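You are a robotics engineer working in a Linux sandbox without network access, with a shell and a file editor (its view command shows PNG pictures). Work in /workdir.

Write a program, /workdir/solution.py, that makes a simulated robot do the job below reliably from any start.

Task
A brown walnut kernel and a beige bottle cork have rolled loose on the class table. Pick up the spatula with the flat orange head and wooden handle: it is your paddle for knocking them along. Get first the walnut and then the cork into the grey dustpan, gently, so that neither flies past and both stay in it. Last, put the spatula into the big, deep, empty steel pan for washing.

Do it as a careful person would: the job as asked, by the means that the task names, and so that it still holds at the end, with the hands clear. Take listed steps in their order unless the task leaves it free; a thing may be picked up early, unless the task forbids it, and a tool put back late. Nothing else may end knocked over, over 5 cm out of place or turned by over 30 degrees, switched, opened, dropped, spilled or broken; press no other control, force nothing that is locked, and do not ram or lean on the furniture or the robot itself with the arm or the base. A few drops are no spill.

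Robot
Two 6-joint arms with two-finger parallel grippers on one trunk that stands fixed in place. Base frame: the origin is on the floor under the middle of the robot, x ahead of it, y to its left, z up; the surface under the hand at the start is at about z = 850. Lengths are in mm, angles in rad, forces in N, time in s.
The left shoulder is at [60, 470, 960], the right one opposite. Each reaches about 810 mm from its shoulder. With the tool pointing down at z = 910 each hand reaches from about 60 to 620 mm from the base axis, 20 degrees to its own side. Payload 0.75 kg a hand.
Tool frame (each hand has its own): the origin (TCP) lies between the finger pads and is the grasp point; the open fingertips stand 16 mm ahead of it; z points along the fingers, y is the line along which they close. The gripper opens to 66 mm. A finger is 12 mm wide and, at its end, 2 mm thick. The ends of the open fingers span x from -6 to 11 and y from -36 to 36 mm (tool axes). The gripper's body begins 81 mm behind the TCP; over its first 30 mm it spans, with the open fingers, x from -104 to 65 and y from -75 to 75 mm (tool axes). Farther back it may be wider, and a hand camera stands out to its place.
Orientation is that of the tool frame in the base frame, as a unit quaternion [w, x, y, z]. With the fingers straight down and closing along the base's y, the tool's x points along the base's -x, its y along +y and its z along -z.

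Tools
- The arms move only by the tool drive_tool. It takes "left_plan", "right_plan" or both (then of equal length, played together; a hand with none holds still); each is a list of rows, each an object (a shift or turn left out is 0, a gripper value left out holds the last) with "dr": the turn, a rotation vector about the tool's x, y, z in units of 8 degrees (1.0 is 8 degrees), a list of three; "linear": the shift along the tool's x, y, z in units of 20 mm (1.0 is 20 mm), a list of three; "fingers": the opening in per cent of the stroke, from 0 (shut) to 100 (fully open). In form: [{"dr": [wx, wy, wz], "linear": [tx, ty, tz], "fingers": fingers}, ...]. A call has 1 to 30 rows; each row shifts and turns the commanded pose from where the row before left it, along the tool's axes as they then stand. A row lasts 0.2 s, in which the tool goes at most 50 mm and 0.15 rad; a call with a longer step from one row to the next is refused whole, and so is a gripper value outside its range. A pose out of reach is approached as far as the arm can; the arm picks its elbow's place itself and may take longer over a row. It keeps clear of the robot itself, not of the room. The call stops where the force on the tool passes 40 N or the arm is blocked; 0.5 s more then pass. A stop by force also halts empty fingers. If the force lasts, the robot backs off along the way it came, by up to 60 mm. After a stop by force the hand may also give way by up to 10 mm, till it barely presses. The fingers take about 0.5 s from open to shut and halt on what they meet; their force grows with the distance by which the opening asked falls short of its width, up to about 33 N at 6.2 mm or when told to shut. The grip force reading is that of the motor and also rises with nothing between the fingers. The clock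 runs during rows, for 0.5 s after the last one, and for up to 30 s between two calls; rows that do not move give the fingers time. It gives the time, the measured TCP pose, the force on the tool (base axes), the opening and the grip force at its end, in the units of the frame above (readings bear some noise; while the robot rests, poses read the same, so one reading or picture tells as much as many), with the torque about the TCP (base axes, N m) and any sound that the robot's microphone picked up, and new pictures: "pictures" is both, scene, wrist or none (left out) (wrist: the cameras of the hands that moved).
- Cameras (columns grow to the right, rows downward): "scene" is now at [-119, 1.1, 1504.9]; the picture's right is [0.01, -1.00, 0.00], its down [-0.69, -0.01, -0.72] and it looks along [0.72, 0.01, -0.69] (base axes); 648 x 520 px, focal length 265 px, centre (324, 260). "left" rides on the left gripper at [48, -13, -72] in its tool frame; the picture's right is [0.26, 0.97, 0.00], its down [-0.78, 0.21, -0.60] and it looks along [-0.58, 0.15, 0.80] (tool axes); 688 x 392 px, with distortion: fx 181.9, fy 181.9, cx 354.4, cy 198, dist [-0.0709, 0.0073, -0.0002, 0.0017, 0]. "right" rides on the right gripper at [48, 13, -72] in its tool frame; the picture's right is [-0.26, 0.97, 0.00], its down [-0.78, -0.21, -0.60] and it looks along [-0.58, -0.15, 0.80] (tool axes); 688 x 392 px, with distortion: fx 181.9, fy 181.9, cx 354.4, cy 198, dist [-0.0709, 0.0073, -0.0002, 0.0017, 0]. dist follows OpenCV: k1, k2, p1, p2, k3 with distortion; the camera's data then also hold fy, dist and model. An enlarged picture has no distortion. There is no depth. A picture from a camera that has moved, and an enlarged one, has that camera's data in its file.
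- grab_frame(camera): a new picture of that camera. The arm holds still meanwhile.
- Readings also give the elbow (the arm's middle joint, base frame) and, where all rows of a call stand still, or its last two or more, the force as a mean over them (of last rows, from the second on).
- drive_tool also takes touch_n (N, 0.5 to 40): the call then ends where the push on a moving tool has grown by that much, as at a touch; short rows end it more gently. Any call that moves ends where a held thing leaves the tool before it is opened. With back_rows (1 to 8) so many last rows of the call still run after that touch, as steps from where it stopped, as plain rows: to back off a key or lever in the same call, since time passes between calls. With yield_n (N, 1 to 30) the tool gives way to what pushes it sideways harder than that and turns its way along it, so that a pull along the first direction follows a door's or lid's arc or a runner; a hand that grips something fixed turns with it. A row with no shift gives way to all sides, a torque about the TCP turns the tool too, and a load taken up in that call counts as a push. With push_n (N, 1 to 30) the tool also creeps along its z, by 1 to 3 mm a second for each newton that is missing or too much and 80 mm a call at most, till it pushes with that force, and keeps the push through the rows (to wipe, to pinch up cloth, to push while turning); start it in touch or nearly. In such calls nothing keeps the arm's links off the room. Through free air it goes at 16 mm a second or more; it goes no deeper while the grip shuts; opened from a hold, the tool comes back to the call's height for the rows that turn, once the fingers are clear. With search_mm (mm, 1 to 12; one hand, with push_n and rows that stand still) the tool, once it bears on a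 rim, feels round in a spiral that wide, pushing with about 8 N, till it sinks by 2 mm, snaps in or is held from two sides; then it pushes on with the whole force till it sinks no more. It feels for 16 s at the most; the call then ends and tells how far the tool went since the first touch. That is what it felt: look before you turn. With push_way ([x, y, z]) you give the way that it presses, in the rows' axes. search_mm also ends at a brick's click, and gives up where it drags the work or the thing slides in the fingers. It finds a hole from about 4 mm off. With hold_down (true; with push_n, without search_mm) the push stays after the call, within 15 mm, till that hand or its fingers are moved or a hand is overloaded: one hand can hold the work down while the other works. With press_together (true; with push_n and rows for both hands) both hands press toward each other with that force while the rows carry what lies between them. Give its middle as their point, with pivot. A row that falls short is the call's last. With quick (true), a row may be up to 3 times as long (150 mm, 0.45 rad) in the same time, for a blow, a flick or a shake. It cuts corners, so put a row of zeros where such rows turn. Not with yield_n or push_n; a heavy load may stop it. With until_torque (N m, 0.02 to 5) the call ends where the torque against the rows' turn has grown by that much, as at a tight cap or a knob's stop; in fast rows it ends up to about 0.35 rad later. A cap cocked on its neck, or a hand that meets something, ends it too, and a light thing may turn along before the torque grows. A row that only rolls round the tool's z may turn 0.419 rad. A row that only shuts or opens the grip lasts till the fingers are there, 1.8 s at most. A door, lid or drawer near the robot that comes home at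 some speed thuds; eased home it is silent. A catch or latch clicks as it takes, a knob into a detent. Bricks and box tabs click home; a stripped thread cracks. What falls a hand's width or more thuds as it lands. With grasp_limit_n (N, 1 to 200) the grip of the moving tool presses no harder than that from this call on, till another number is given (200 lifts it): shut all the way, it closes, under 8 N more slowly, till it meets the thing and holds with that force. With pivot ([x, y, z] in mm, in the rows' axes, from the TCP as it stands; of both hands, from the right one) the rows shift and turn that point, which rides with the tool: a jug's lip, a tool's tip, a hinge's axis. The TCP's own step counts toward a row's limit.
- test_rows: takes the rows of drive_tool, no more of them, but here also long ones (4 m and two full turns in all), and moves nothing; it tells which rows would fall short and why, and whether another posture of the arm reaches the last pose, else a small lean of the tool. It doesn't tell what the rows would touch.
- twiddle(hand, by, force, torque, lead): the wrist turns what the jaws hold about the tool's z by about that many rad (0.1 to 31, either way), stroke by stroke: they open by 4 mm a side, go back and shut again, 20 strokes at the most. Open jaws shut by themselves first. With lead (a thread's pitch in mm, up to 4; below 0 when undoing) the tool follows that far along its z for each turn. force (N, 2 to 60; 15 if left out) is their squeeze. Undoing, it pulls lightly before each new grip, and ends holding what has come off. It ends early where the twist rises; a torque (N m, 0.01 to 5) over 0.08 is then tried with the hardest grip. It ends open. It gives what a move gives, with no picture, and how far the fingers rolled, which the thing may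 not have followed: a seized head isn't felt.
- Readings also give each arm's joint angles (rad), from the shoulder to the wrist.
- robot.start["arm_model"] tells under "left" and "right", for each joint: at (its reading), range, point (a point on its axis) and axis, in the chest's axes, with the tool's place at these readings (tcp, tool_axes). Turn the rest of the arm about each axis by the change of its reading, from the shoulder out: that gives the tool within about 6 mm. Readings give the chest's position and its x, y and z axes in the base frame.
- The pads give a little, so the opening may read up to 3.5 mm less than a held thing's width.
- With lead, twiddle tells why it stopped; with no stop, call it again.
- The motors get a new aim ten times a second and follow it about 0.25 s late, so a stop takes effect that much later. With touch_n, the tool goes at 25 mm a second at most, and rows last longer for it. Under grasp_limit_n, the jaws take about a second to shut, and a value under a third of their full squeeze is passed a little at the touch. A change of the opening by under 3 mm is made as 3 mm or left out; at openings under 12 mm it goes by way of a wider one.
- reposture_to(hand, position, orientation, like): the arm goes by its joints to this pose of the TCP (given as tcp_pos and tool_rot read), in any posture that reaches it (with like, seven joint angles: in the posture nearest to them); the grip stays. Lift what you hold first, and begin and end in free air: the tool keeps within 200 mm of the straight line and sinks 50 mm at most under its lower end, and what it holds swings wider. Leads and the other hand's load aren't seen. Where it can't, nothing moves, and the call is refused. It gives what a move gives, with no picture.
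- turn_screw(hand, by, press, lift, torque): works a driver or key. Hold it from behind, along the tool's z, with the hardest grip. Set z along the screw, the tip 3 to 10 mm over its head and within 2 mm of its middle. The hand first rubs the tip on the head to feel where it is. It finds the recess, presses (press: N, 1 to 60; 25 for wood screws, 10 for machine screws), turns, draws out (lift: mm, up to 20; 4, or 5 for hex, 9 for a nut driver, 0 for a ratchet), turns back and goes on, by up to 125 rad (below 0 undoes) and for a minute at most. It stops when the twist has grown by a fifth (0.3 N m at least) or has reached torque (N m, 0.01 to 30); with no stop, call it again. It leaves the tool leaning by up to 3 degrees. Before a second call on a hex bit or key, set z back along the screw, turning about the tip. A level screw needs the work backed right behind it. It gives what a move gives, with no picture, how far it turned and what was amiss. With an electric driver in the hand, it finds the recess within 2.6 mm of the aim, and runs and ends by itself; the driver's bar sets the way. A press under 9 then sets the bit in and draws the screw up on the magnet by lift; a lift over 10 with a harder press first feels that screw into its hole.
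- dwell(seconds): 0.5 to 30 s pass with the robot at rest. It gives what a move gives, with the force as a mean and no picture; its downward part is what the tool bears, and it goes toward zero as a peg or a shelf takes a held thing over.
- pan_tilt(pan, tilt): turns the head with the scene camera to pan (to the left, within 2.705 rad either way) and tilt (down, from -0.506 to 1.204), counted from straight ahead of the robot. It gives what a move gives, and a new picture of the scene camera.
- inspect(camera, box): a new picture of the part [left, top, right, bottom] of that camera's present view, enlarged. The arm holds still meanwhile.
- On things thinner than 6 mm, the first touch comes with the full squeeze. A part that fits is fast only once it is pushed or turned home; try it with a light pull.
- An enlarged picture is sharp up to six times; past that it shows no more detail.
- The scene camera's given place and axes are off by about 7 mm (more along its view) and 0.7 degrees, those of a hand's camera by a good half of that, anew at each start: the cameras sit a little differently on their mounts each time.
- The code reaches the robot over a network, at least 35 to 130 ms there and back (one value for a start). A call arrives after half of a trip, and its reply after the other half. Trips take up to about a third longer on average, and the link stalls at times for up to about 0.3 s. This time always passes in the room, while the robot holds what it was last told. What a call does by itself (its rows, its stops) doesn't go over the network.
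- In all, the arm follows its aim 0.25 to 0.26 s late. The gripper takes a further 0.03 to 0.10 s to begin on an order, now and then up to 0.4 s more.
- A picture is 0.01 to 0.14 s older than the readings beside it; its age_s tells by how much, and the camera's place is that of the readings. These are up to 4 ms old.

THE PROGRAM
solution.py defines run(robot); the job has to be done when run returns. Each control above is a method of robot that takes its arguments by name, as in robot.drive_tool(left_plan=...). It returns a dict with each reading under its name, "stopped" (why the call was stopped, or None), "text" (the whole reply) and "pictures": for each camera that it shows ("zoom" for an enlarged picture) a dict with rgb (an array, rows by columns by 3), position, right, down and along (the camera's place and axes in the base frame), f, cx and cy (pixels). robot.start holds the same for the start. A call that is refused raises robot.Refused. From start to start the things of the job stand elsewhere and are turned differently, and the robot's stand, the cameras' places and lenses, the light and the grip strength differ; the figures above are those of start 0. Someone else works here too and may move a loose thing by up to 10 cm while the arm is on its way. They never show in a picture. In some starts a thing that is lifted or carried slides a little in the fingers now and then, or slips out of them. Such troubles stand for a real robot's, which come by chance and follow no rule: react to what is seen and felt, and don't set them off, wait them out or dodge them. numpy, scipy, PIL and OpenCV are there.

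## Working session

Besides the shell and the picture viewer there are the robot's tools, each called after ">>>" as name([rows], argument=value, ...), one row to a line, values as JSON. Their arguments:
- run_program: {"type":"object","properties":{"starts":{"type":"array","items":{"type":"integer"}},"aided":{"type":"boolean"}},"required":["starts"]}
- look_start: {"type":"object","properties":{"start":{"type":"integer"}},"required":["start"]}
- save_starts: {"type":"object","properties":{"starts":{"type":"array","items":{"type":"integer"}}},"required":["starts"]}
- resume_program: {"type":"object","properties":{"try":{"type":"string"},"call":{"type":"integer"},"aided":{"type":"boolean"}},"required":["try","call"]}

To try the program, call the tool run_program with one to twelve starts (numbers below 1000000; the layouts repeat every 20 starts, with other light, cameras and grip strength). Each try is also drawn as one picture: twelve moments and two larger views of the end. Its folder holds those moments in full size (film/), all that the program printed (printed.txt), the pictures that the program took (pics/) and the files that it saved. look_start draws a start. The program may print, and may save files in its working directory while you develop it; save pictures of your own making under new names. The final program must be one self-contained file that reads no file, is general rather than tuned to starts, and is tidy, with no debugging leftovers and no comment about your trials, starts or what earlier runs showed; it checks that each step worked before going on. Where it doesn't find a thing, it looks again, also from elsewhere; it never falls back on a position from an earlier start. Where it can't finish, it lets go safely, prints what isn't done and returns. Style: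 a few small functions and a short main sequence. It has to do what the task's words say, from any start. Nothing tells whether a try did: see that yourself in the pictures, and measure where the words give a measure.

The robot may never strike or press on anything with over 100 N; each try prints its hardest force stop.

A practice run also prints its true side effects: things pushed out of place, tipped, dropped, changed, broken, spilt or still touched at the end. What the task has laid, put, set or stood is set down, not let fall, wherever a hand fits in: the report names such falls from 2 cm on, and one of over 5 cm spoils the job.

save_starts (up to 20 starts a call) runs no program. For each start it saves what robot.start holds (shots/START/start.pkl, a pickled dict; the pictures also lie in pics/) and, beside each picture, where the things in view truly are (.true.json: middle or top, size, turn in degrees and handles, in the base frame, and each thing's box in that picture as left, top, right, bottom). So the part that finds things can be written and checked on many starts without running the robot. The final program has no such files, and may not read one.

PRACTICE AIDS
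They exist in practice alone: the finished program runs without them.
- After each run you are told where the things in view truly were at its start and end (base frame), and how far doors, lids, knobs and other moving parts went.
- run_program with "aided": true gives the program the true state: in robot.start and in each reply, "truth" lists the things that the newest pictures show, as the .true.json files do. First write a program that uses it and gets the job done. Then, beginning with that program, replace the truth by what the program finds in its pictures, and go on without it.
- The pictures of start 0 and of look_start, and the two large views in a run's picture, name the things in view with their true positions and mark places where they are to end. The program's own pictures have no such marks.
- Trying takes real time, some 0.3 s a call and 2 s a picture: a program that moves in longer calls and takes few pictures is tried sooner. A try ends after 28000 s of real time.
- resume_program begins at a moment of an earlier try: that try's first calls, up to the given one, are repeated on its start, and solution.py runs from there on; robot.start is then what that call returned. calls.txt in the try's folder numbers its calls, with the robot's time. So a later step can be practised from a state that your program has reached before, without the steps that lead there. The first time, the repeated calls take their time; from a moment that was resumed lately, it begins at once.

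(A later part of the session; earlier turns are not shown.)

```bash
cd /workdir && grep EXP runs/026_start*/debug.txt; cat dev/e11.py; wc -l src/*.py
```

```text
runs/026_start302/debug.txt: 100   40 #16 EXP h255 0.9 [245.    0.   43.2] [ 2.6  0.  -9.7]
runs/026_start302/debug.txt: 140   59 #29 EXP grip gap 21.8 F 23.9 z 0.0 tilt 0 foot 0.0 hz 0.0
runs/026_start302/debug.txt: 148   61 #31 EXP up gap 21.8 F 24.0 z 7.0 tilt 2 foot 0.0 hz 12.0
runs/026_start302/debug.txt: 171   65 #34 EXP moved gap 21.8 F 23.6 z 8.0 tilt 3 foot 0.0 hz 14.0
runs/026_start302/debug.txt: 180   67 #36 EXP down gap 21.8 F 24.3 z 0.0 tilt 0 foot 0.0 hz 0.0
runs/026_start302/debug.txt: 198   73 #41 EXP h45 0.62 [280.    0.   44.4] [ 7.1  0.  -7.1]
runs/026_start302/debug.txt: 235   88 #52 EXP grip gap 21.6 F 23.9 z 0.0 tilt 0 foot 0.0 hz 1.0
runs/026_start302/debug.txt: 244   90 #54 EXP up gap 21.8 F 23.9 z 7.0 tilt 2 foot 0.0 hz 12.0
runs/026_start302/debug.txt: 263   94 #57 EXP TROUBLE the left arm was stopped None
runs/026_start302/debug.txt: 290  101 #62 EXP wall 0.92 [212.  40.  22.] [  0.   0. -10.]
runs/026_start302/debug.txt: 317  111 #70 EXP grip gap 2.6 F 23.7 z 0.0 tilt 0 foot 0.0 hz 0.0
runs/026_start302/debug.txt: 326  113 #72 EXP up gap 2.7 F 24.3 z 13.0 tilt 1 foot 9.0 hz 16.0
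runs/026_start302/debug.txt: 326  113 #72 EXP TROUBLE the left arm can't reach that far None
runs/026_start319/debug.txt: 100   39 #16 EXP h255 0.0 [245.   0.  42.] [  0.   0. -10.]
runs/026_start319/debug.txt: 100   39 #16 EXP h45 0.87 [255.    0.   44.3] [ 8.7  0.  -5. ]
runs/026_start319/debug.txt: 130   55 #24 EXP grip gap 21.7 F 22.0 z 0.0 tilt 0 foot 0.0 hz 0.0
runs/026_start319/debug.txt: 141   56 #26 EXP up gap 21.7 F 22.2 z 0.0 tilt 0 foot 0.0 hz 1.0
runs/026_start319/debug.txt: 167   61 #29 EXP moved gap 21.7 F 21.9 z 5.0 tilt 2 foot 0.0 hz 9.0
runs/026_start319/debug.txt: 174   62 #31 EXP down gap 21.7 F 22.0 z 0.0 tilt 0 foot 0.0 hz 0.0
runs/026_start319/debug.txt: 196   70 #36 EXP wall 0.0 [212.  40.  22.] [  0.   0. -10.]
runs/026_start325/debug.txt: 104   42 #16 EXP h255 1.0 [245.   0.  42.] [ -0.   0. -10.]
runs/026_start325/debug.txt: 133   58 #24 EXP grip gap 21.8 F 23.2 z 0.0 tilt 0 foot 0.0 hz 0.0
runs/026_start325/debug.txt: 142   59 #26 EXP up gap 21.8 F 22.8 z 10.0 tilt 3 foot 1.0 hz 16.0
runs/026_start325/debug.txt: 165   64 #29 EXP moved gap 21.8 F 22.8 z 13.0 tilt 4 foot 0.0 hz 22.0
runs/026_start325/debug.txt: 174   66 #31 EXP down gap 21.8 F 22.7 z 2.0 tilt 1 foot 0.0 hz 4.0
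runs/026_start325/debug.txt: 194   73 #36 EXP h45 0.95 [255.    0.   44.4] [-7.1  0.  -7.1]
runs/026_start325/debug.txt: 228   87 #44 EXP grip gap 21.8 F 22.7 z 0.0 tilt 0 foot 0.0 hz 0.0
runs/026_start325/debug.txt: 239   89 #46 EXP up gap 21.8 F 23.5 z 10.0 tilt 3 foot 0.0 hz 16.0
runs/026_start325/debug.txt: 269   93 #49 EXP moved gap 21.8 F 23.0 z 11.0 tilt 4 foot 0.0 hz 19.0
runs/026_start325/debug.txt: 280   95 #51 EXP down gap 21.8 F 22.9 z 0.0 tilt 0 foot 0.0 hz 0.0
runs/026_start325/debug.txt: 302  103 #56 EXP wall 0.62 [212.  40.  22.] [  0.  -0. -10.]
runs/026_start325/debug.txt: 334  119 #68 EXP grip gap 2.6 F 23.0 z 0.0 tilt 0 foot 0.0 hz 0.0
runs/026_start325/debug.txt: 342  120 #70 EXP up gap 2.6 F 23.3 z 16.0 tilt 2 foot 10.0 hz 20.0
runs/026_start325/debug.txt: 365  125 #73 EXP moved gap 2.6 F 23.1 z 10.0 tilt 2 foot 2.0 hz 13.0
runs/026_start325/debug.txt: 375  127 #75 EXP down gap 2.6 F 23.1 z 0.0 tilt 0 foot 0.0 hz 0.0
runs/026_start327/debug.txt: 102   41 #16 EXP h255 1.0 [245.   0.  42.] [  0.   0. -10.]
runs/026_start327/debug.txt: 142   62 #29 EXP grip gap 21.3 F 32.9 z 4.0 tilt 1 foot 0.0 hz 6.0
runs/026_start327/debug.txt: 150   64 #31 EXP up gap 21.3 F 32.3 z 9.0 tilt 3 foot -1.0 hz 15.0
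runs/026_start327/debug.txt: 176   68 #34 EXP moved gap 21.3 F 33.1 z 14.0 tilt 4 foot 3.0 hz 23.0
runs/026_start327/debug.txt: 187   70 #36 EXP down gap 21.7 F 33.1 z 6.0 tilt 2 foot -1.0 hz 9.0
runs/026_start327/debug.txt: 212   79 #41 EXP h45 0.36 [255.    0.   44.3] [ 8.7  0.  -5. ]
runs/026_start327/debug.txt: 255   96 #50 EXP grip gap 21.3 F 33.3 z 5.0 tilt 2 foot -1.0 hz 9.0
runs/026_start327/debug.txt: 264   97 #52 EXP up gap 21.3 F 32.4 z 16.0 tilt 5 foot 0.0 hz 28.0
runs/026_start327/debug.txt: 292  102 #55 EXP moved gap 21.3 F 33.1 z 18.0 tilt 6 foot 0.0 hz 30.0
runs/026_start327/debug.txt: 305  104 #57 EXP down gap 21.3 F 33.0 z 6.0 tilt 2 foot 0.0 hz 10.0
runs/026_start327/debug.txt: 331  115 #63 EXP wall 1.0 [212.  40.  22.] [  0.   0. -10.]
runs/026_start327/debug.txt: 354  125 #71 EXP grip gap 2.4 F 33.5 z 5.0 tilt 2 foot 0.0 hz 8.0
runs/026_start327/debug.txt: 366  127 #73 EXP up gap 2.4 F 33.1 z 23.0 tilt 1 foot 19.0 hz 25.0
runs/026_start327/debug.txt: 389  132 #76 EXP moved gap 2.4 F 33.4 z 22.0 tilt 1 foot 17.0 hz 24.0
runs/026_start327/debug.txt: 398  134 #78 EXP down gap 2.4 F 33.2 z 7.0 tilt 2 foot 3.0 hz 7.0

def run(robot):
    job=Job(robot); job.calibration.known.add('right'); job.look(); job.calibrate(); job.look(); arm=job.left
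    def tell(tag):
        robot.grab_frame(camera='left'); t=_TRUTH['dustpan']
        DEBUG('EXP',tag,'gap',arm.gap,'F',arm.reply['left_grip_force'],'z',t['centre'][2]-883,'tilt',t['tilt'],'foot',t['foot_top_z'][0]-851,'hz',t['handles'][0][2]-900)
    wall=lambda y:(np.array([frame([212,y,0],turn_z(s*np.pi/2))@grasp(0,90,18) for s in(1,-1)]),np.ones(2))
    for name,opt in (('h255',choices([245,255],[90,75,60],38,(False,True))),('h45',choices([255,280],[45,30],38,(False,True))),('wall',wall(40))):
        d=job.scene.dustpan; tool,w=best_grasp(arm,job.scene,[d],opt,'grip','walls')
        DEBUG('EXP',name,w,put(tool,PAD),tool[:3,2]*10)
        if w==0: continue
        try:
            job.approach(arm,raised(d@tool,HOVER),fingers=80 if name!='wall' else 45); job.meddled=True
            job.come_down(arm,d@tool,FINGERTIP); arm.grip(0); tell('grip')
            arm.line(raised(d@tool,20),5); tell('up')
            arm.line(raised(d@frame([40,0,0])@tool,20),5); arm.line(raised(d@tool,20),5); tell('moved')
            arm.line(d@tool,4); tell('down')
        except Trouble as t: DEBUG('EXP TROUBLE',t,arm.reply['stopped'])
        arm.grip(80 if name!='wall' else 45); arm.line(raised(arm.pose(),HOVER),12); job.look()
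  299 src/a_geom.py
  154 src/b_arm.py
  362 src/c_fit.py
  234 src/d_plan.py
  339 src/e_job.py
 1388 total
```

```bash
cd /workdir && cat src/e_job.py
```

```text
# ---------------------------------------------------------------- the job

REST = rad([-14, 16, 50, 0, 114, 76])           # hand out of the head's view, over the neighbouring mat
TOUR = rad([[48, 10, 70, 0, 100, 48], [45, 5, 92, 30, 32, 140], [48, 15, 72, -20, 65, -60]])
LOOKOUTS = np.vstack([rad([[20, 15, 65, 0, 100, 20], [45, 15, 65, 0, 100, 45], [15, 10, 70, 0, 100, 105]]), REST])
FINGERTIP = np.array([5.0, 0, 16])
GAP = {"walnut": 4.5, "cork": 6.0}              # under the blade's edge as it pushes
FLICK = {"walnut": ((6, 6), (15, 12), (27, 15), (38, 12)),      # forward and up, to roll a thing over the lip's edge
         "cork": ((3, 8), (9, 16), (20, 22))}


class Job:
    """The robot with what it knows. A step gives True if its goal is seen to be reached; else it does one thing toward it."""

    def __init__(self, robot):
        self.calibration = Calibration()
        self.arms = self.left, self.right = [Arm(robot, side, self.calibration) for side in ("left", "right")]
        self.head = Head(robot, self.calibration)
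        self.scene = self.overview = None
        self.holder = self.first_seat = self.level = self.seat = self.droop = None
        self.inside = {"walnut": False, "cork": False}
        self.meddled = self.startled = self.washed = False

    # Looking and moving about

    def held(self):
        return self.holder.pose() @ self.seat if self.holder else None

    def park(self):
        for arm in self.arms:
            if self.scene is None:
                arm.reposture(REST)
            elif np.abs(arm.q - REST).max() > 0.1:
                self.travel(arm, REST)

    def look(self):
        """Take the hands out of the way and see how everything stands."""
        self.park()
        self.measure_seat()
        self.overview = self.head.survey()
        try:
            scene = Scene(self.calibration.head(self.overview), self.held())
        except Trouble:
            self.head.turn()
            raise
        if self.scene:                          # the dustpan's proper place moves with it unless the robot moved it
            scene.home = self.scene.home if self.meddled else scene.dustpan @ inv(self.scene.dustpan) @ self.scene.home
        self.scene, self.meddled = scene, False
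        DEBUG_SCENE(self)

    def measure_seat(self):
        if self.holder and self.holder.gap < 7:
            self.holder = None
        if self.holder:
            self.level, self.droop = find_seat(self.holder.sight(), self.holder.pose(), self.first_seat)
            self.seat = drooped(self.level, self.droop)
            DEBUG_SEAT(self)

    def search(self, found):
        """Look down with the hands' cameras for what the head doesn't see."""
        for arm in self.arms:
            for q in LOOKOUTS:
                if not found():
                    self.travel(arm, q)
                    self.scene.add(arm.sight(self.overview), self.held())
            self.park()
        return found()

    def travel(self, arm, q, fingers=None):
        """Swing to a posture, raising the arm on the way as far as needed, also for a spatula that sinks further."""
        if not np.isfinite(q).all():
            raise Trouble(f"the {arm.side} arm can't reach that far")
        loads = [put(drooped(self.seat, angle), SPATULA) for angle in rad([0, 17, 34])] if arm is self.holder else []
        points = np.vstack([GRIPPER, *loads])

        def risk(path):
            swept = put(arm.pose(np.vstack([arm.q, path])), points)
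            close = ramp(np.minimum(self.scene.clearance(swept), swept[..., 2] - TABLE - 20), 35, -5) ** 3
            sideways = norm(np.diff(swept[..., :2], axis=0), axis=-1)
            return np.sum((np.maximum(close[1:], close[:-1]) * sideways / 30).max(1)) + len(path) / 100

        def above(q):
            higher = arm.joints(np.array([raised(arm.pose(q), height) for height in (0, 60, 130, 190)]))
            return [q, *higher[1:][joint_room(higher[1:]) > 0]]

        lifts = np.outer(rad([0, 8, 16, 24, 32]), [0, -1, 0, 0, 0, 0])
        paths = [arm.path(start, start + lift, end + lift, end, q) for start, end, lift in product(above(arm.q), above(q), lifts)]
        DEBUG('travel', arm.side, np.degrees(q).round(), round(float(min(map(risk, paths))), 2))
        arm.follow(min(paths, key=risk), fingers)

    def approach(self, arm, pose, fingers=None):
        """Go to a pose over the work and make sure that nothing was moved meanwhile. Gives the hand's sight."""
        self.travel(arm, arm.joints(pose), fingers)
        sight, glance = arm.sight(self.overview), Sight(self.head.look_at(lifted([self.scene.near + 200, 0]), 480))
        self.startled = self.scene.changed(glance, self.held()) and not self.startled
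        if self.startled:
            DEBUG_VIEW('startled', glance, [])
            raise Trouble("something was moved")
        return sight

    def calibrate(self):
        """Show each hand's camera the mat from different postures."""
        unsure = [arm for arm in self.arms if arm.side not in self.calibration.known]
        for arm in unsure:
            pictures = []
            for q in TOUR:
                self.travel(arm, q)
                pictures.append((arm.q, arm.picture()))
                KEEP('sight', v=vars(pictures[-1][1]), q=arm.q, side=arm.side, x=self.calibration.x.copy())
            self.park()
            self.calibration.learn(arm.side, pictures, self.overview)
        return not unsure

    # Taking and laying down

    def come_down(self, arm, tool, point):
        for height, step in ((25, 12), (8, 6), (0, 4)):
            arm.line(raised(tool, height), step)
        arm.settle(tool, point)

    def take_spatula(self, arm, tool):
        sight = self.approach(arm, raised(self.scene.spatula @ tool, HOVER), fingers=65)
        seen = confirm_spatula(sight, self.calibration.head(self.overview), self.scene.spatula)
        goal = raised(seen @ tool, 2 * (abs(seen[2, 0]) > 0.04))        # the fingers stay over what it may rest on
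        self.come_down(arm, goal, FINGERTIP)
        arm.grip(0)
        DEBUG('gripped', arm.gap, arm.reply[arm.side + '_grip_force'], (inv(goal) @ arm.pose())[:3, 3], 'tilt', np.degrees(seen[2, 0]))
        if 11 < arm.gap < 19:
            self.holder, self.droop = arm, 0.0
            self.first_seat = self.level = self.seat = inv(goal) @ seen
        else:
            arm.grip(65)
        arm.line(raised(goal, HOVER), 10)

    def lay_spatula(self, place, rise=HOVER):
        """Set the spatula down, its head first where that droops, let go and rise."""
        arm, arc = self.holder, place @ laying(self.level, self.droop)
        self.approach(arm, raised(arc[0], rise))
        arm.settle(raised(arc[0], rise), FINGERTIP, (3, 3, 6))
        self.come_down(arm, arc[0], FINGERTIP)
        if len(arc) > 1:
            arm.follow(arm.joints(arc[1:]))
            arm.settle(arc[-1], FINGERTIP)
        DEBUG_TRUTH(self, 'release')
        arm.grip(50)
        self.holder = None
        arm.line(raised(arc[-1], rise), 12)

    def fetch(self, taker, options):
        """One step toward this arm holding the spatula with one of these grasps."""
        if self.holder:
            _, _, place = plan_relay(self.scene, self.arms, [(self.holder, laying(self.level, self.droop), 1)], taker, options)
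            return self.lay_spatula(place)
        if not self.search(lambda: self.scene.spatula is not None):
            raise Trouble("the spatula wasn't found")
        tool, worth = best_grasp(taker, self.scene, [self.scene.spatula], options)
        if worth > 0.3:
            return self.take_spatula(taker, tool)
        grasps, welcome = TO_CARRY
        carriers = [(arm, [tool], worth) for arm in self.arms
                    for tool, worth in zip(grasps, welcome * freedom(arm, self.scene, self.scene.spatula @ grasps)) if worth]
        arm, tool, place = plan_relay(self.scene, self.arms, carriers, taker, options)
        self.take_spatula(arm, tool)
        if self.holder:
            self.lay_spatula(place)

    # The dustpan

    def slide_dustpan(self, goal):
        """Slide the dustpan toward this place, unless it stands there already."""
        arm, dustpan = self.left, self.scene.dustpan
        if apart(dustpan, goal, np.array([170, 0, 0])) < 25:
            return True
        if arm is self.holder:
            return self.fetch(self.right, TO_WASH)
        tool, width, stop, tip = plan_slide(arm, self.scene, goal)
        self.approach(arm, raised(dustpan @ tool, HOVER), fingers=80)
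        self.meddled = True
        self.come_down(arm, dustpan @ tool, FINGERTIP)
        try:
            arm.grip(0)
            DEBUG_TRUTH(self, 'handle', arm.gap)
            if arm.gap < width:
                raise Trouble("the fingers missed the dustpan")
            for pose in [dustpan, *between(dustpan, stop, int(norm((stop - dustpan)[:3, 3]) / 30) + 1)]:
                arm.line(pose @ tip @ tool, 6)
                DEBUG_TRUTH(self, 'sliding')
            arm.line(stop @ tool, 3)
            DEBUG_TRUTH(self, 'slid', arm.gap)
        finally:
            arm.grip(80)
            arm.line(raised(arm.pose(), HOVER), 12)

    def restore(self):
        return self.slide_dustpan(self.scene.home)

    def dustpan_creep(self):
        """Where along its length the dustpan stands now, counted from where it stood in the overview."""
        dustpan = self.scene.dustpan
        sight, shifts = Sight(self.head.look_at(put(dustpan, np.array([100, 0, 20])))), np.arange(-6, 30, 0.25)
        return shifts[np.argmax([sight.edges(put(dustpan, DUSTPAN_EDGES + [x, 0, 0])) for x in shifts])]

    # Sweeping

    def sweep(self, name):
        scene = self.scene
        if not self.search(lambda: scene.things[name] is not None or self.inside[name]):
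            if self.holder:
                raise Trouble(f"the {name} wasn't found")
            return self.fetch(self.left, TO_SWEEP)      # it may lie under the spatula
        self.inside[name] = scene.things[name] is None or scene.depth(name) > (70 if self.inside[name] else 88)
        if self.inside[name]:
            return True
        if (scene.astray() and not self.restore()) or self.push(self.left, name):
            return False
        stand = plan_shift(self.left, scene, name)
        if stand is None:
            if not self.push(self.right, name):
                self.fetch(self.right, TO_SWEEP)
        elif self.holder is self.right or self.slide_dustpan(stand):
            self.fetch(self.left, TO_SWEEP)
        return False

    def push(self, arm, name):
        """Make the next push, if this arm holds the spatula fit for it."""
        if arm is not self.holder:
            return False
        angle, lever = np.degrees(np.arccos(self.seat[2, 0])), -put(inv(self.seat), PAD)[0]
        if not (38 < angle < 85 and 165 < lever < 214):
            return False
        cost, stroke = plan_push(arm, self.seat, self.scene, name)
        if cost < NEVER:
            DEBUG('PUSH', name, stroke.blade[:2, 3], stroke.way[:2] * 10, stroke.length, 'depth', stroke.depth(0), stroke.depth(stroke.length), 'gap', 0)
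            self.shove(name, stroke, self.set_blade(stroke, GAP[name]))
        return cost < NEVER

    def set_blade(self, stroke, gap):
        """Bring the blade down behind a thing, touch the ground and lift it by this gap. Gives the height to keep."""
        arm = self.holder
        sight = self.approach(arm, stroke.pose(0, HOVER) @ inv(self.seat))
        droop = find_seat(sight, arm.pose(), self.first_seat)[1]
        if 0 < droop - self.droop < rad(13):    # it has sunk further on the way
            self.seat = drooped(self.level, droop)
        self.meddled, tool, tip = True, stroke.pose(0, 0) @ inv(self.seat), self.seat[:3, 3]
        arm.settle(raised(tool, HOVER), tip, (4, 4, 6))
        arm.line(raised(tool, 25), 12)
        arm.line(raised(tool, 10), 6)
        arm.settle(raised(tool, 10), tip, (3, 3, 5))
        ground = arm.touch(tool, tip)
        DEBUG_TRUTH(self, 'touched', 'x')
        if ground > 13:
            arm.line(raised(tool, HOVER), 15)
            raise Trouble("the blade came down on something")
        arm.settle(raised(tool, ground + gap), tip)
        DEBUG_TRUTH(self, 'down', 'x')
        return ground + gap

    def shove(self, name, stroke, height):
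        """Push a thing along. Where it catches on the lip, so that the dustpan begins to move, roll it over the edge."""
        arm, done = self.holder, 0.0

        def tool(ahead, rise=0.0):
            return stroke.pose(done + ahead, height + rise) @ inv(self.seat)

        stood = self.dustpan_creep() if stroke.depth(stroke.length) > AT_LIP else None
        while done < stroke.length:
            done = min(stroke.length, done + stroke.step(done))
            arm.line(tool(0), 6)
            depth = stroke.depth(done)
            caught = depth > AT_LIP and self.dustpan_creep() - stood > np.interp(depth, [0, 40], [1.9, 7])
            DEBUG_TRUTH(self, 'd%.0f' % max(depth, -999), name) if depth > -36 or done == stroke.length else None
            if caught:
                DEBUG('FLICK')
                arm.follow(arm.joints(np.array([tool(ahead, rise) for ahead, rise in FLICK[name]])))
                done += FLICK[name][-1][0]
                DEBUG_TRUTH(self, 'flicked', name)
                break
        else:
            arm.line(tool(-6, 8), 6)
        arm.line(tool(-6, HOVER), 15)

    # The end

    def look_into_pan(self):
        arm, tools = self.right, TO_WASH[0]
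        place = place_in_pan(arm, self.scene, tools)
        if place is not None:
            self.travel(arm, arm.joints(raised(place @ tools[0], 126)))
            self.washed = spatula_in_pan(arm.sight(self.overview), self.scene.pan)
        return self.washed

    def wash(self):
        if self.washed:
            return True
        place = place_in_pan(self.right, self.scene, laying(self.level, self.droop)) if self.holder is self.right else None
        if place is not None:
            self.lay_spatula(raised(place, 6), 120)
            self.look_into_pan()
        elif self.holder or self.scene.spatula is not None or not self.look_into_pan():
            self.fetch(self.right, TO_WASH)

    def let_go(self):
        """Leave things safe: the spatula on the table, the dustpan in its place, the hands clear."""
        self.look()
        if self.holder:
            self.fetch(self.holder, TO_CARRY)
            self.look()
        self.restore()
        self.park()


def run(robot):
    job = Job(robot)
    steps = {"calibrating the arms": job.calibrate,
             "the walnut into the dustpan": lambda: job.sweep("walnut"),
             "the cork into the dustpan": lambda: job.sweep("cork"),
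             "the dustpan back in its place": job.restore,
             "the spatula into the steel pan": job.wash}
    undone, troubles = list(steps), []
    for _ in range(60):
        try:
            job.look()
            undone = list(steps)
            while undone and steps[undone[0]]():
                undone.pop(0)
            troubles = []
        except (Trouble, robot.Refused) as trouble:
            DEBUG('TROUBLE', trouble)
            troubles.append(trouble)
        if not undone or len(troubles) > 4:
            break
    if undone:
        try:
            job.let_go()
        except (Trouble, robot.Refused) as trouble:
            troubles.append(trouble)
        print("Not done:", "; ".join(undone), *(f"({trouble})" for trouble in troubles[-1:]))
```

```bash
cd /workdir && cat src/d_plan.py src/b_arm.py
```

```text
# ---------------------------------------------------------------- planning grasps

HOVER = 50.0
BODY = np.array([(x, y, -81.0) for x in np.linspace(-104, 65, 7) for y in np.linspace(-75, 75, 6)]
                + [(x, y, -200.0) for x in (-45, 45) for y in (-45, 45)])
FINGERS = np.array([(x, y * (24 + 45 * s), 16 - 97 * s) for x in (-6, 11) for y in (-1, 1) for s in (0, 0.2, 0.45, 0.7)])
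GRIPPER = np.vstack([BODY, FINGERS])
SPATULA = np.array([(x, 0.0, 0.0) for x in range(-235, -80, 25)] + [(x, y, 0) for x in (-80, -40, 0) for y in (-26, 0, 26)])


def grasp(x, degrees, height, backward=False):
    """The tool's pose on a level bar along x: pinching at x, fingertips at this height, sloping down toward +x or -x."""
    angle = rad(degrees)
    pad = [x, 0, height + 4 * np.sin(angle) + 5 * np.cos(angle)]
    return frame(pad, turn_z(np.pi * backward) @ turn_y(np.pi / 2 + angle)) @ frame(-PAD)


def choices(places, angles, height, ways=(False,), asides=(0,)):
    """Grasps, and how welcome each is: the first place and the first angle most."""
    options = list(product(enumerate(places), enumerate(angles), ways, asides))
    return (np.array([frame([0, y, 0]) @ grasp(x, angle, height, way) for (_, x), (_, angle), way, y in options]),
            np.array([0.9 ** (i + j) for (i, _), (j, _), _, _ in options]))


TO_SWEEP = choices([-190], [70, 62, 54], -3)
TO_WASH = choices([-190], [90], -3)
TO_CARRY = choices([-110, -140, -175], [90, 75, 60, 45], -3, (False, True))
BY_HANDLE = choices([280, 255, 305], [90, 75, 60, 45, 30], 38, (False, True))
BY_WALL = choices([180, 140], [90, 75, 60, 45], 26, (False, True), (-120, 120))


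def freedom(arm, scene, tool, *but):
    """From 0 to 1: how well the arm can come down on these poses of the tool, clear of everything."""
    clear = np.minimum(scene.clearance(put(tool, GRIPPER), *but).min(-1), put(tool, BODY)[..., 2].min(-1) - TABLE)
    return np.minimum(np.minimum(arm.ease(tool), arm.ease(raised(tool, HOVER))), ramp(clear, 1, 18))


def best_grasp(arm, scene, poses, options, *but):
    """The grasp that suits a thing best at all of these poses, and its worth."""
    grasps, welcome = options
    worth = welcome * np.min([freedom(arm, scene, pose @ grasps, *but) for pose in poses], 0)
    return grasps[worth.argmax()], worth.max()


def plan_slide(arm, scene, goal):
    """How to take hold of the dustpan and how far toward the goal that leads: (grasp, least opening when held, stop, tip).

    Going lip first, it is tipped onto its back edge, or the lip would catch in the mat.
    """
    tip = pitched(212, rad(5)) if (inv(scene.dustpan) @ goal)[0, 3] < 0 else np.eye(4)
    for (options, width), stop in product(((BY_HANDLE, 12), (BY_WALL, 1)), between(scene.dustpan, goal, 3)[::-1]):
        poses = [scene.dustpan, scene.dustpan @ tip, stop @ tip, stop]
        tool, worth = best_grasp(arm, scene, poses, options, "grip", "walls")
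        if worth > 0:
            return tool, width, stop, tip
    raise Trouble("the dustpan is out of reach")


def resting_places(scene):
    """Free places on the mat for the spatula, and from 0 to 1 how much room it has there."""
    middles = table_grid(np.arange(scene.near + 40, 600, 35), np.arange(-210.0, 250, 35), 4.5).reshape(-1, 1, 3)
    places = (frame(middles, turn_z(rad(np.arange(0, 360, 15)))) @ frame([117.5, 0, 0])).reshape(-1, 4, 4)
    outline = put(places, SPATULA)
    room = [(np.abs(put(inv(d), outline) - [106, 0, 0]) - [106, 120, 99]).max(-1) for d in (scene.dustpan, scene.home)]
    room.append(scene.clearance(outline))
    room = ramp(np.min(room, (0, 2)), 10, 45) * ramp(outline[..., 0].min(-1) - scene.near, -15, 15)
    return places[room > 0], room[room > 0]


def laying(seat, droop):
    """The tool's poses, in the frame of the lying spatula, by which a drooping one is set down head first."""
    tool, angles = inv(seat), np.linspace(max(droop, 0), 0, int(max(droop, 0) / 0.04) + 1)
    return np.array([frame(-(tool @ drooped(seat, angle))[:3, 3]) @ tool for angle in angles])


def plan_relay(scene, arms, carriers, taker, options):
    """Who lays the spatula where, so that the taker can get it there or after one more move: (arm, grasp, place).

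    `carriers` lists (arm, laying poses, worth) for the ways in which it is or can be held now.
    """
    places, room = resting_places(scene)

    def takings(arm, options):
        return [room * welcome * freedom(arm, scene, places @ tool) for tool, welcome in zip(*options)]

    worth = np.max(takings(taker, options), 0)
    for _ in range(2):
        good, plans = worth > 0.4 * worth.max(initial=0), []
        for arm, tools, welcome in carriers:
            first, last = (places[good] @ tool for tool in (tools[0], tools[-1]))
            total = welcome * worth[good] * np.minimum(freedom(arm, scene, first), freedom(arm, scene, last))
            total /= 1 + norm(arm.joints(last) - arm.q, axis=1).clip(0, 9) / 40
            if np.any(total > 0):
                plans.append((np.nanmax(total), arm, tools[-1], places[good][np.nanargmax(total)]))
        if plans:
            DEBUG('relay', max(plans, key=lambda plan: plan[0])[0], 'stage', _)
            return max(plans, key=lambda plan: plan[0])[1:]
        onward = worth * good
        worth = np.max([ease * (ease * onward).max(initial=0) for arm in arms for ease in takings(arm, TO_CARRY)], 0)
    raise Trouble("there is no way to pass the spatula to the other hand")


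def place_in_pan(arm, scene, tools):
    """The spatula's pose lying aslant in the pan that the arm reaches best by these laying poses."""
    places = scene.pan @ frame(7 * UP, turn_z(rad([31, -31, 149, -149]))) @ frame([113, 0, 0])
    ease = np.min([arm.ease(raised(places @ tool, height)) for tool in tools for height in (0, 120)], 0)
    DEBUG('pan ease', ease)
    return places[ease.argmax()] if ease.max() > 0 else None


# ---------------------------------------------------------------- planning pushes

NEVER = 3000.0
STEPS = [np.array(step) for step in product(range(-2, 3), repeat=2) if np.gcd(*step) == 1]
RUN_UP = 13.0                                   # the blade comes down this far behind a thing
AT_LIP = -36.0                                  # from this depth of the blade on, a thing before it can meet the lip


class Stroke:
    """A straight push of the blade, from the spatula's pose as it comes down."""

    def __init__(self, dustpan, blade, way, length):
        self.dustpan, self.blade, self.way, self.length = dustpan, blade, way, length

    def pose(self, ahead, height):
        """The spatula's pose so far along, with its edge at this height over the mat or the dustpan's lip and floor."""
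        pose = frame(self.way * ahead) @ self.blade
        edge = put(pose, BLADE[BLADE[:, 0] > -2])
        x, y, _ = put(inv(self.dustpan), edge).T
        floor = np.interp(x, [-25, -4, 38, 58, 80, 212], [0, 1.5, 7.5, 7.5, 4.5, 4.5], 0, 0) * (np.abs(y) < 125)
        return raised(pose, TABLE + floor.max() + height - edge[:, 2].min())

    def depth(self, ahead):
        """How far behind the dustpan's edge the blade's face is by then, if it heads into the dustpan at all."""
        x, y, _ = put(inv(self.dustpan), self.blade[:3, 3] + self.way * (ahead + 4))
        return x if abs(y) < 125 and self.way @ self.dustpan[:3, 0] > 0.5 else -np.inf

    def step(self, ahead):
        """How far to go from there at once: least while the thing crosses the lip's edge."""
        depth = self.depth(ahead)
        return np.clip(AT_LIP - depth, 6, 22) if depth < -8 else 14


def shifted(array, by):
    return np.roll(array, -np.round(by).astype(int), (0, 1))


class Ground:
    """The table around a thing as a 10 mm grid along the dustpan's axes, with what it costs to push the thing there."""

    def __init__(self, scene, name):
        self.dustpan, self.radius = scene.dustpan, RADIUS[name]
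        thing = put(inv(scene.dustpan), scene.things[name])
        self.start = tuple(40 + np.round(thing[:2] / 20).astype(int).clip(-30, 30))
        local = table_grid(*(thing[k] + 2.5 * (np.arange(320) - 4 * self.start[k]) for k in (0, 1)), -TABLE)
        fine = put(scene.dustpan, local)
        self.fixed, self.higher = (scene.clearance(fine + height * UP, *scene.things) for height in (8, 45))
        self.loose = scene.clearance(fine + 8 * UP, name)
        self.cells, self.x, self.y = fine[::4, ::4], local[::4, ::4, 0], local[::4, ::4, 1]
        self.on_lip = (self.x > -self.radius - 8) & (self.x < 80) & (np.abs(self.y) < 125)
        fixed, loose = (room[::4, ::4] - self.radius for room in (self.fixed, self.loose))
        on_mat = self.cells[..., 0] - scene.near
        self.rough = 1 + 8 * ramp(fixed, 18, -2) ** 2 + 5 * ramp(loose, 8, -8) + 8 * ramp(on_mat, 25, -5)
        self.rough += NEVER * (on_mat < -35)
        self.rough[:2] = self.rough[:, :2] = NEVER

    def blades(self, arm, seat, direction):
        """Ways to hold the blade across this direction: (slant, the spatula's axes, the arm's ease at each cell)."""
        edge = self.cells[::2, ::2] - (self.radius + 4) * direction + 35 * UP
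        for slant, facing in product((0, 15, -10, 30), (1, -1)):
            axes = turn_z(np.arctan2(*facing * direction[1::-1])) @ turn_y(rad(90 - facing * slant))
            over_all = put(frame(0 * UP, axes) @ inv(seat), BODY)[:, 2].min() > 103
            yield slant, axes, np.kron(arm.ease(frame(edge, axes) @ inv(seat)) * over_all, np.ones((2, 2)))

    def pushes(self, arm, seat, step):
        """The pushes by multiples of a grid step: (cost from each cell, cells moved, best stroke from the thing's cell)."""
        way, stride, back = step / norm(step), 10 * norm(step), self.radius + 4 + RUN_UP
        across, lengths = np.array([-way[1], way[0]]), np.arange(1, int(200 / stride) + 1)
        direction, sideways = self.dustpan[:3, :2] @ way, self.dustpan[:3, :2] @ across
        going = self.rough + self.on_lip * (1 - way[0]) * (12 + 12 * (self.x > 0))

        def room(field, behind, aside):
            offsets = np.outer(aside + np.linspace(-26, 26, 5), across) - behind * way
            return np.min([shifted(field, offset / 2.5)[::4, ::4] for offset in offsets], 0) - 4

        costs, blades = [], []
        for aside, (slant, axes, ease) in product((0, -10, 10, -19, 19), self.blades(arm, seat, direction)):
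            landing = np.minimum(room(self.loose, back, aside), room(self.higher, back + 37 * np.tan(rad(slant)), aside))
            passing = room(self.fixed, self.radius + 4, aside)
            start = 70 + 2.5 * abs(aside) + 3 * abs(slant) + 300 * ramp(landing, 14, 1) ** 2
            start += NEVER * ((landing < 1) | (shifted(ease, -1.5 * way) == 0))
            moving = going + 2 * (1 - ease) + 8 * ramp(passing, 12, 0) ** 2 + NEVER * ((passing < 0) | (ease == 0))
            travel = np.cumsum([shifted(moving, k * step) for k in lengths], 0) * stride
            costs.append(start + travel + ((lengths * stride) ** 2 / 300)[:, None, None])
            blades.append(frame(self.cells[self.start] - back * direction + aside * sideways, axes))
        for k, cost in zip(lengths, np.stack(costs, -1)):
            yield cost.min(-1), k * step, Stroke(self.dustpan, blades[cost[self.start].argmin()], direction, RUN_UP + k * stride)


def plan_push(arm, seat, scene, name):
    """The cost and the first stroke of the cheapest series of straight pushes that gets a thing into the dustpan.

    The right arm only brings it to where the left one works well.
    """
    ground = Ground(scene, name)
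    pushes = [push for step in STEPS for push in ground.pushes(arm, seat, step)]
    inside = (ground.x > 100) & (ground.x < 170) & (np.abs(ground.y) < 100)
    handy = norm(ground.cells - lifted([scene.near + 90, 10]), axis=-1) < 60
    onward = goal = np.where(inside if arm.side == "left" else handy, 0, NEVER)
    for _ in range(7):
        totals = np.array([cost + shifted(onward, by) for cost, by, _ in pushes])
        value = totals.min(0).clip(0, NEVER)
        onward = np.minimum(goal, np.where(ground.on_lip, NEVER, ndimage.uniform_filter(value, 3)))
    return value[ground.start], pushes[totals.argmin(0)[ground.start]][2]


def plan_shift(arm, scene, name):
    """Where along its length the dustpan had best stand for sweeping; None if this thing is out of reach anyhow."""
    trial, plans = copy(scene), []
    for shift in range(0, 280, 40):
        trial.dustpan = scene.dustpan @ frame([shift, 0, 0])
        on_mat = put(trial.dustpan, np.array([212, 0, 0]))[0] > scene.near
        _, worth = best_grasp(arm, scene, [scene.dustpan, trial.dustpan], BY_HANDLE, "grip", "walls")
        if shift == 0 or (on_mat and worth > 0.55):
            costs = {other: plan_push(arm, inv(TO_SWEEP[0][1]), trial, other)[0] for other, place in scene.things.items()
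                     if place is not None and (other == name or scene.depth(other) < 70)}
            DEBUG('shift', shift, np.round(list(costs.values())))
            if costs[name] < NEVER:
                plans.append((sum(costs.values()) + 400 * (shift > 0) + 2 * shift, trial.dustpan))
            if plans and plans[-1][0] < 800 * len(costs):
                break
    return min(plans, key=lambda plan: plan[0])[1] if plans else None


# ---------------------------------------------------------------- the arms

class Arm:
    """One arm, moved in true coordinates, with the friction of its joints allowed for."""

    def __init__(self, robot, side, calibration):
        self.robot, self.side, self.calibration = robot, side, calibration
        self.take(robot.start)
        tcp, axes = forward(side, self.q)
        view = View.of(robot.start["pictures"][side])
        self.mount = view.placed((view.place - tcp) @ axes, axes.T @ view.axes)
        self.lag = np.array([LAG_DOWN, LAG_UP])
        self.way, self.aim = np.zeros(6), self.q

    def take(self, reply):
        side = self.side
        rough = np.delete(reply[side + "_joint angles"], 2)
        axes = Rotation.from_quat(np.roll(reply[side + "_tool_rot"], -1)).as_matrix()
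        fine = inverse(side, np.array(reply[side + "_tcp_pos"], float), axes)
        self.q = fine if np.abs(fine - rough).max() < 0.02 else rough
        self.gap, self.force = reply[side + "_finger_gap"], np.array(reply[side + "_contact_force"])
        self.reply = reply

    def pose(self, q=None):
        offsets, _, _, base = self.calibration.arm(self.side)
        tcp, axes = forward(self.side, (self.q if q is None else q) + offsets)
        return frame(tcp + base, axes)

    def joints(self, pose):
        offsets, _, _, base = self.calibration.arm(self.side)
        return inverse(self.side, pose[..., :3, 3] - base, pose[..., :3, :3]) - offsets

    def ease(self, pose):
        """From 0 where the arm can't take a pose to 1 where its joints have plenty of room."""
        return ramp(joint_room(self.joints(pose)), rad(2), rad(14))

    def reposture(self, q):
        """Go by the joints; this also tells the motors' aim anew after a stop."""
        tcp, axes = forward(self.side, q)
        quaternion = np.roll(Rotation.from_matrix(axes).as_quat(), 1)
        self.take(self.robot.reposture_to(hand=self.side, position=tcp.tolist(), orientation=quaternion.tolist(),
                                          like=np.insert(q, 2, 0).tolist()))
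        self.aim, self.way = q, np.clip((q - self.q) / rad(0.5), -1, 1)

    def follow(self, path, fingers=None):
        """Run through these joint angles, a row for each."""
        if not np.isfinite(path).all():
            raise Trouble(f"the {self.side} arm can't reach that far")
        rows, last = [], self.q
        for q in path:
            self.way = np.clip(self.way + (q - last) / rad(0.1), -1, 1)
            aim = q - self.lag.mean(0) - self.way * (self.lag[1] - self.lag[0]) / 2
            rows += self.rows(self.aim, aim)
            self.aim, last = aim, q
        if fingers is not None:
            rows[0]["fingers"] = fingers
        for first in range(0, len(rows), 30):
            self.take(self.robot.drive_tool(**{self.side + "_plan": rows[first:first + 30]}))
            if self.reply["stopped"] or "out of reach" in self.reply["text"]:
                DEBUG('STOP', self.reply["text"])
                self.reposture(self.q)
                raise Trouble(f"the {self.side} arm was stopped")
        error = np.clip(self.q - last, -0.02, 0.02)
        DEBUG_ERR(self, last)
        self.lag[1] += 0.35 * error * (self.way > 0.9)
        self.lag[0] += 0.35 * error * (self.way < -0.9)

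    def rows(self, q0, q1):
        (p0, r0), (p1, r1) = forward(self.side, q0), forward(self.side, q1)
        shift, spin = (p1 - p0) @ r0, Rotation.from_matrix(r0.T @ r1).as_rotvec()
        if norm(shift) > 49 or norm(spin) > 0.148 or np.abs(q1 - q0).max() > 0.2:
            return self.rows(q0, (q0 + q1) / 2) + self.rows((q0 + q1) / 2, q1)
        return [{"linear": (shift / 20).tolist(), "dr": (spin / rad(8)).tolist()}]

    def line(self, goal, step=25):
        """Go straight to a pose, by about `step` mm a row."""
        start = self.pose()
        count = int(max(norm((goal - start)[:3, 3]) / step, norm((goal - start)[:3, :3]) / 0.14)) + 1
        self.follow(self.joints(between(start, goal, count)))

    def path(self, *postures):
        """Joint angles from the present ones through these postures, all joints in step."""
        path = [self.q]
        for q in postures:
            count = int(max(np.abs(q - path[-1]).sum() / 0.22, norm((self.pose(q) - self.pose(path[-1]))[:3, 3]) / 38)) + 1
            path += list(np.linspace(path[-1], q, count + 1)[1:])
        return np.array(path[1:])

    def settle(self, goal, point=np.zeros(3), within=(3, 3, 1.0)):
        """Correct the pose till this point of the tool is close enough to its place."""
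        for _ in range(5):
            if np.any(np.abs(put(self.pose(), point) - put(goal, point)) > within):
                self.line(goal)

    def touch(self, goal, point):
        """Press gently down past a pose; gives how high over its place this point of the tool is stopped."""
        lag = self.lag.copy()
        for depth in (4, 8, 12):
            self.line(raised(goal, -depth), 4)
            height = (put(self.pose(), point) - put(goal, point))[2]
            DEBUG('touch', depth, height)
            if height > 2.5 - depth:
                break
        self.lag = lag
        return height

    def grip(self, fingers):
        self.take(self.robot.drive_tool(**{self.side + "_plan": [{"fingers": fingers}]}))

    def picture(self):
        """A view of the hand's camera, in the tool frame."""
        picture = self.robot.grab_frame(camera=self.side)["pictures"][self.side]
        return View.of(picture).placed(self.mount.place, self.mount.axes)

    def sight(self, overview=None):
        """What the hand's camera sees. Given an overview, the arm's errors are learnt from the two."""
        view = self.picture()
        if overview:
            self.calibration.update(self.side, self.q, view, overview)
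        KEEP('sight' if overview else 'rest', v=vars(view), q=self.q, side=self.side, x=self.calibration.x.copy())
        return Sight(straightened(self.calibration.hand(self.side, self.q, view)))


class Head:
    """The scene camera, held still over the table."""

    def __init__(self, robot, calibration):
        self.robot, self.calibration = robot, calibration
        self.aims = cycle([(0.0, 0.85), (0.12, 0.78), (-0.12, 0.92)])
        self.turn()

    def turn(self):
        pan, tilt = next(self.aims)
        self.wide = View.of(self.robot.pan_tilt(pan=pan, tilt=tilt)["pictures"]["scene"])

    def enlarge(self, middle, f):
        half = np.array([324, 260]) * self.wide.f / f
        middle = np.clip(middle, half, np.array([648, 520]) - half)
        box = np.round(np.r_[middle - half, middle + half]).astype(int).tolist()
        return View.of(self.robot.inspect(camera="scene", box=box)["pictures"]["zoom"])

    def look_at(self, point, f=1400):
        return self.calibration.head(self.enlarge(self.calibration.head(self.wide).pixels(point), f))

    def survey(self, f=800):
        """The whole work place in one picture, joined from two enlarged ones; not yet calibrated."""
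        joined = View(None, self.wide.place, self.wide.axes, f, np.array([630.0, 255.0]))
        points = joined.place + 1000 * joined.rays(1260, 510)
        left, right = (self.enlarge(self.wide.pixels(points[255, column]), f).sample(points) for column in (315, 945))
        gain = left[:, 625:635].mean((0, 1)) / right[:, 625:635].mean((0, 1))
        joined.rgb = np.hstack([left[:, :630], np.clip(right[:, 630:] * gain, 0, 255).astype(np.uint8)])
        return joined
```

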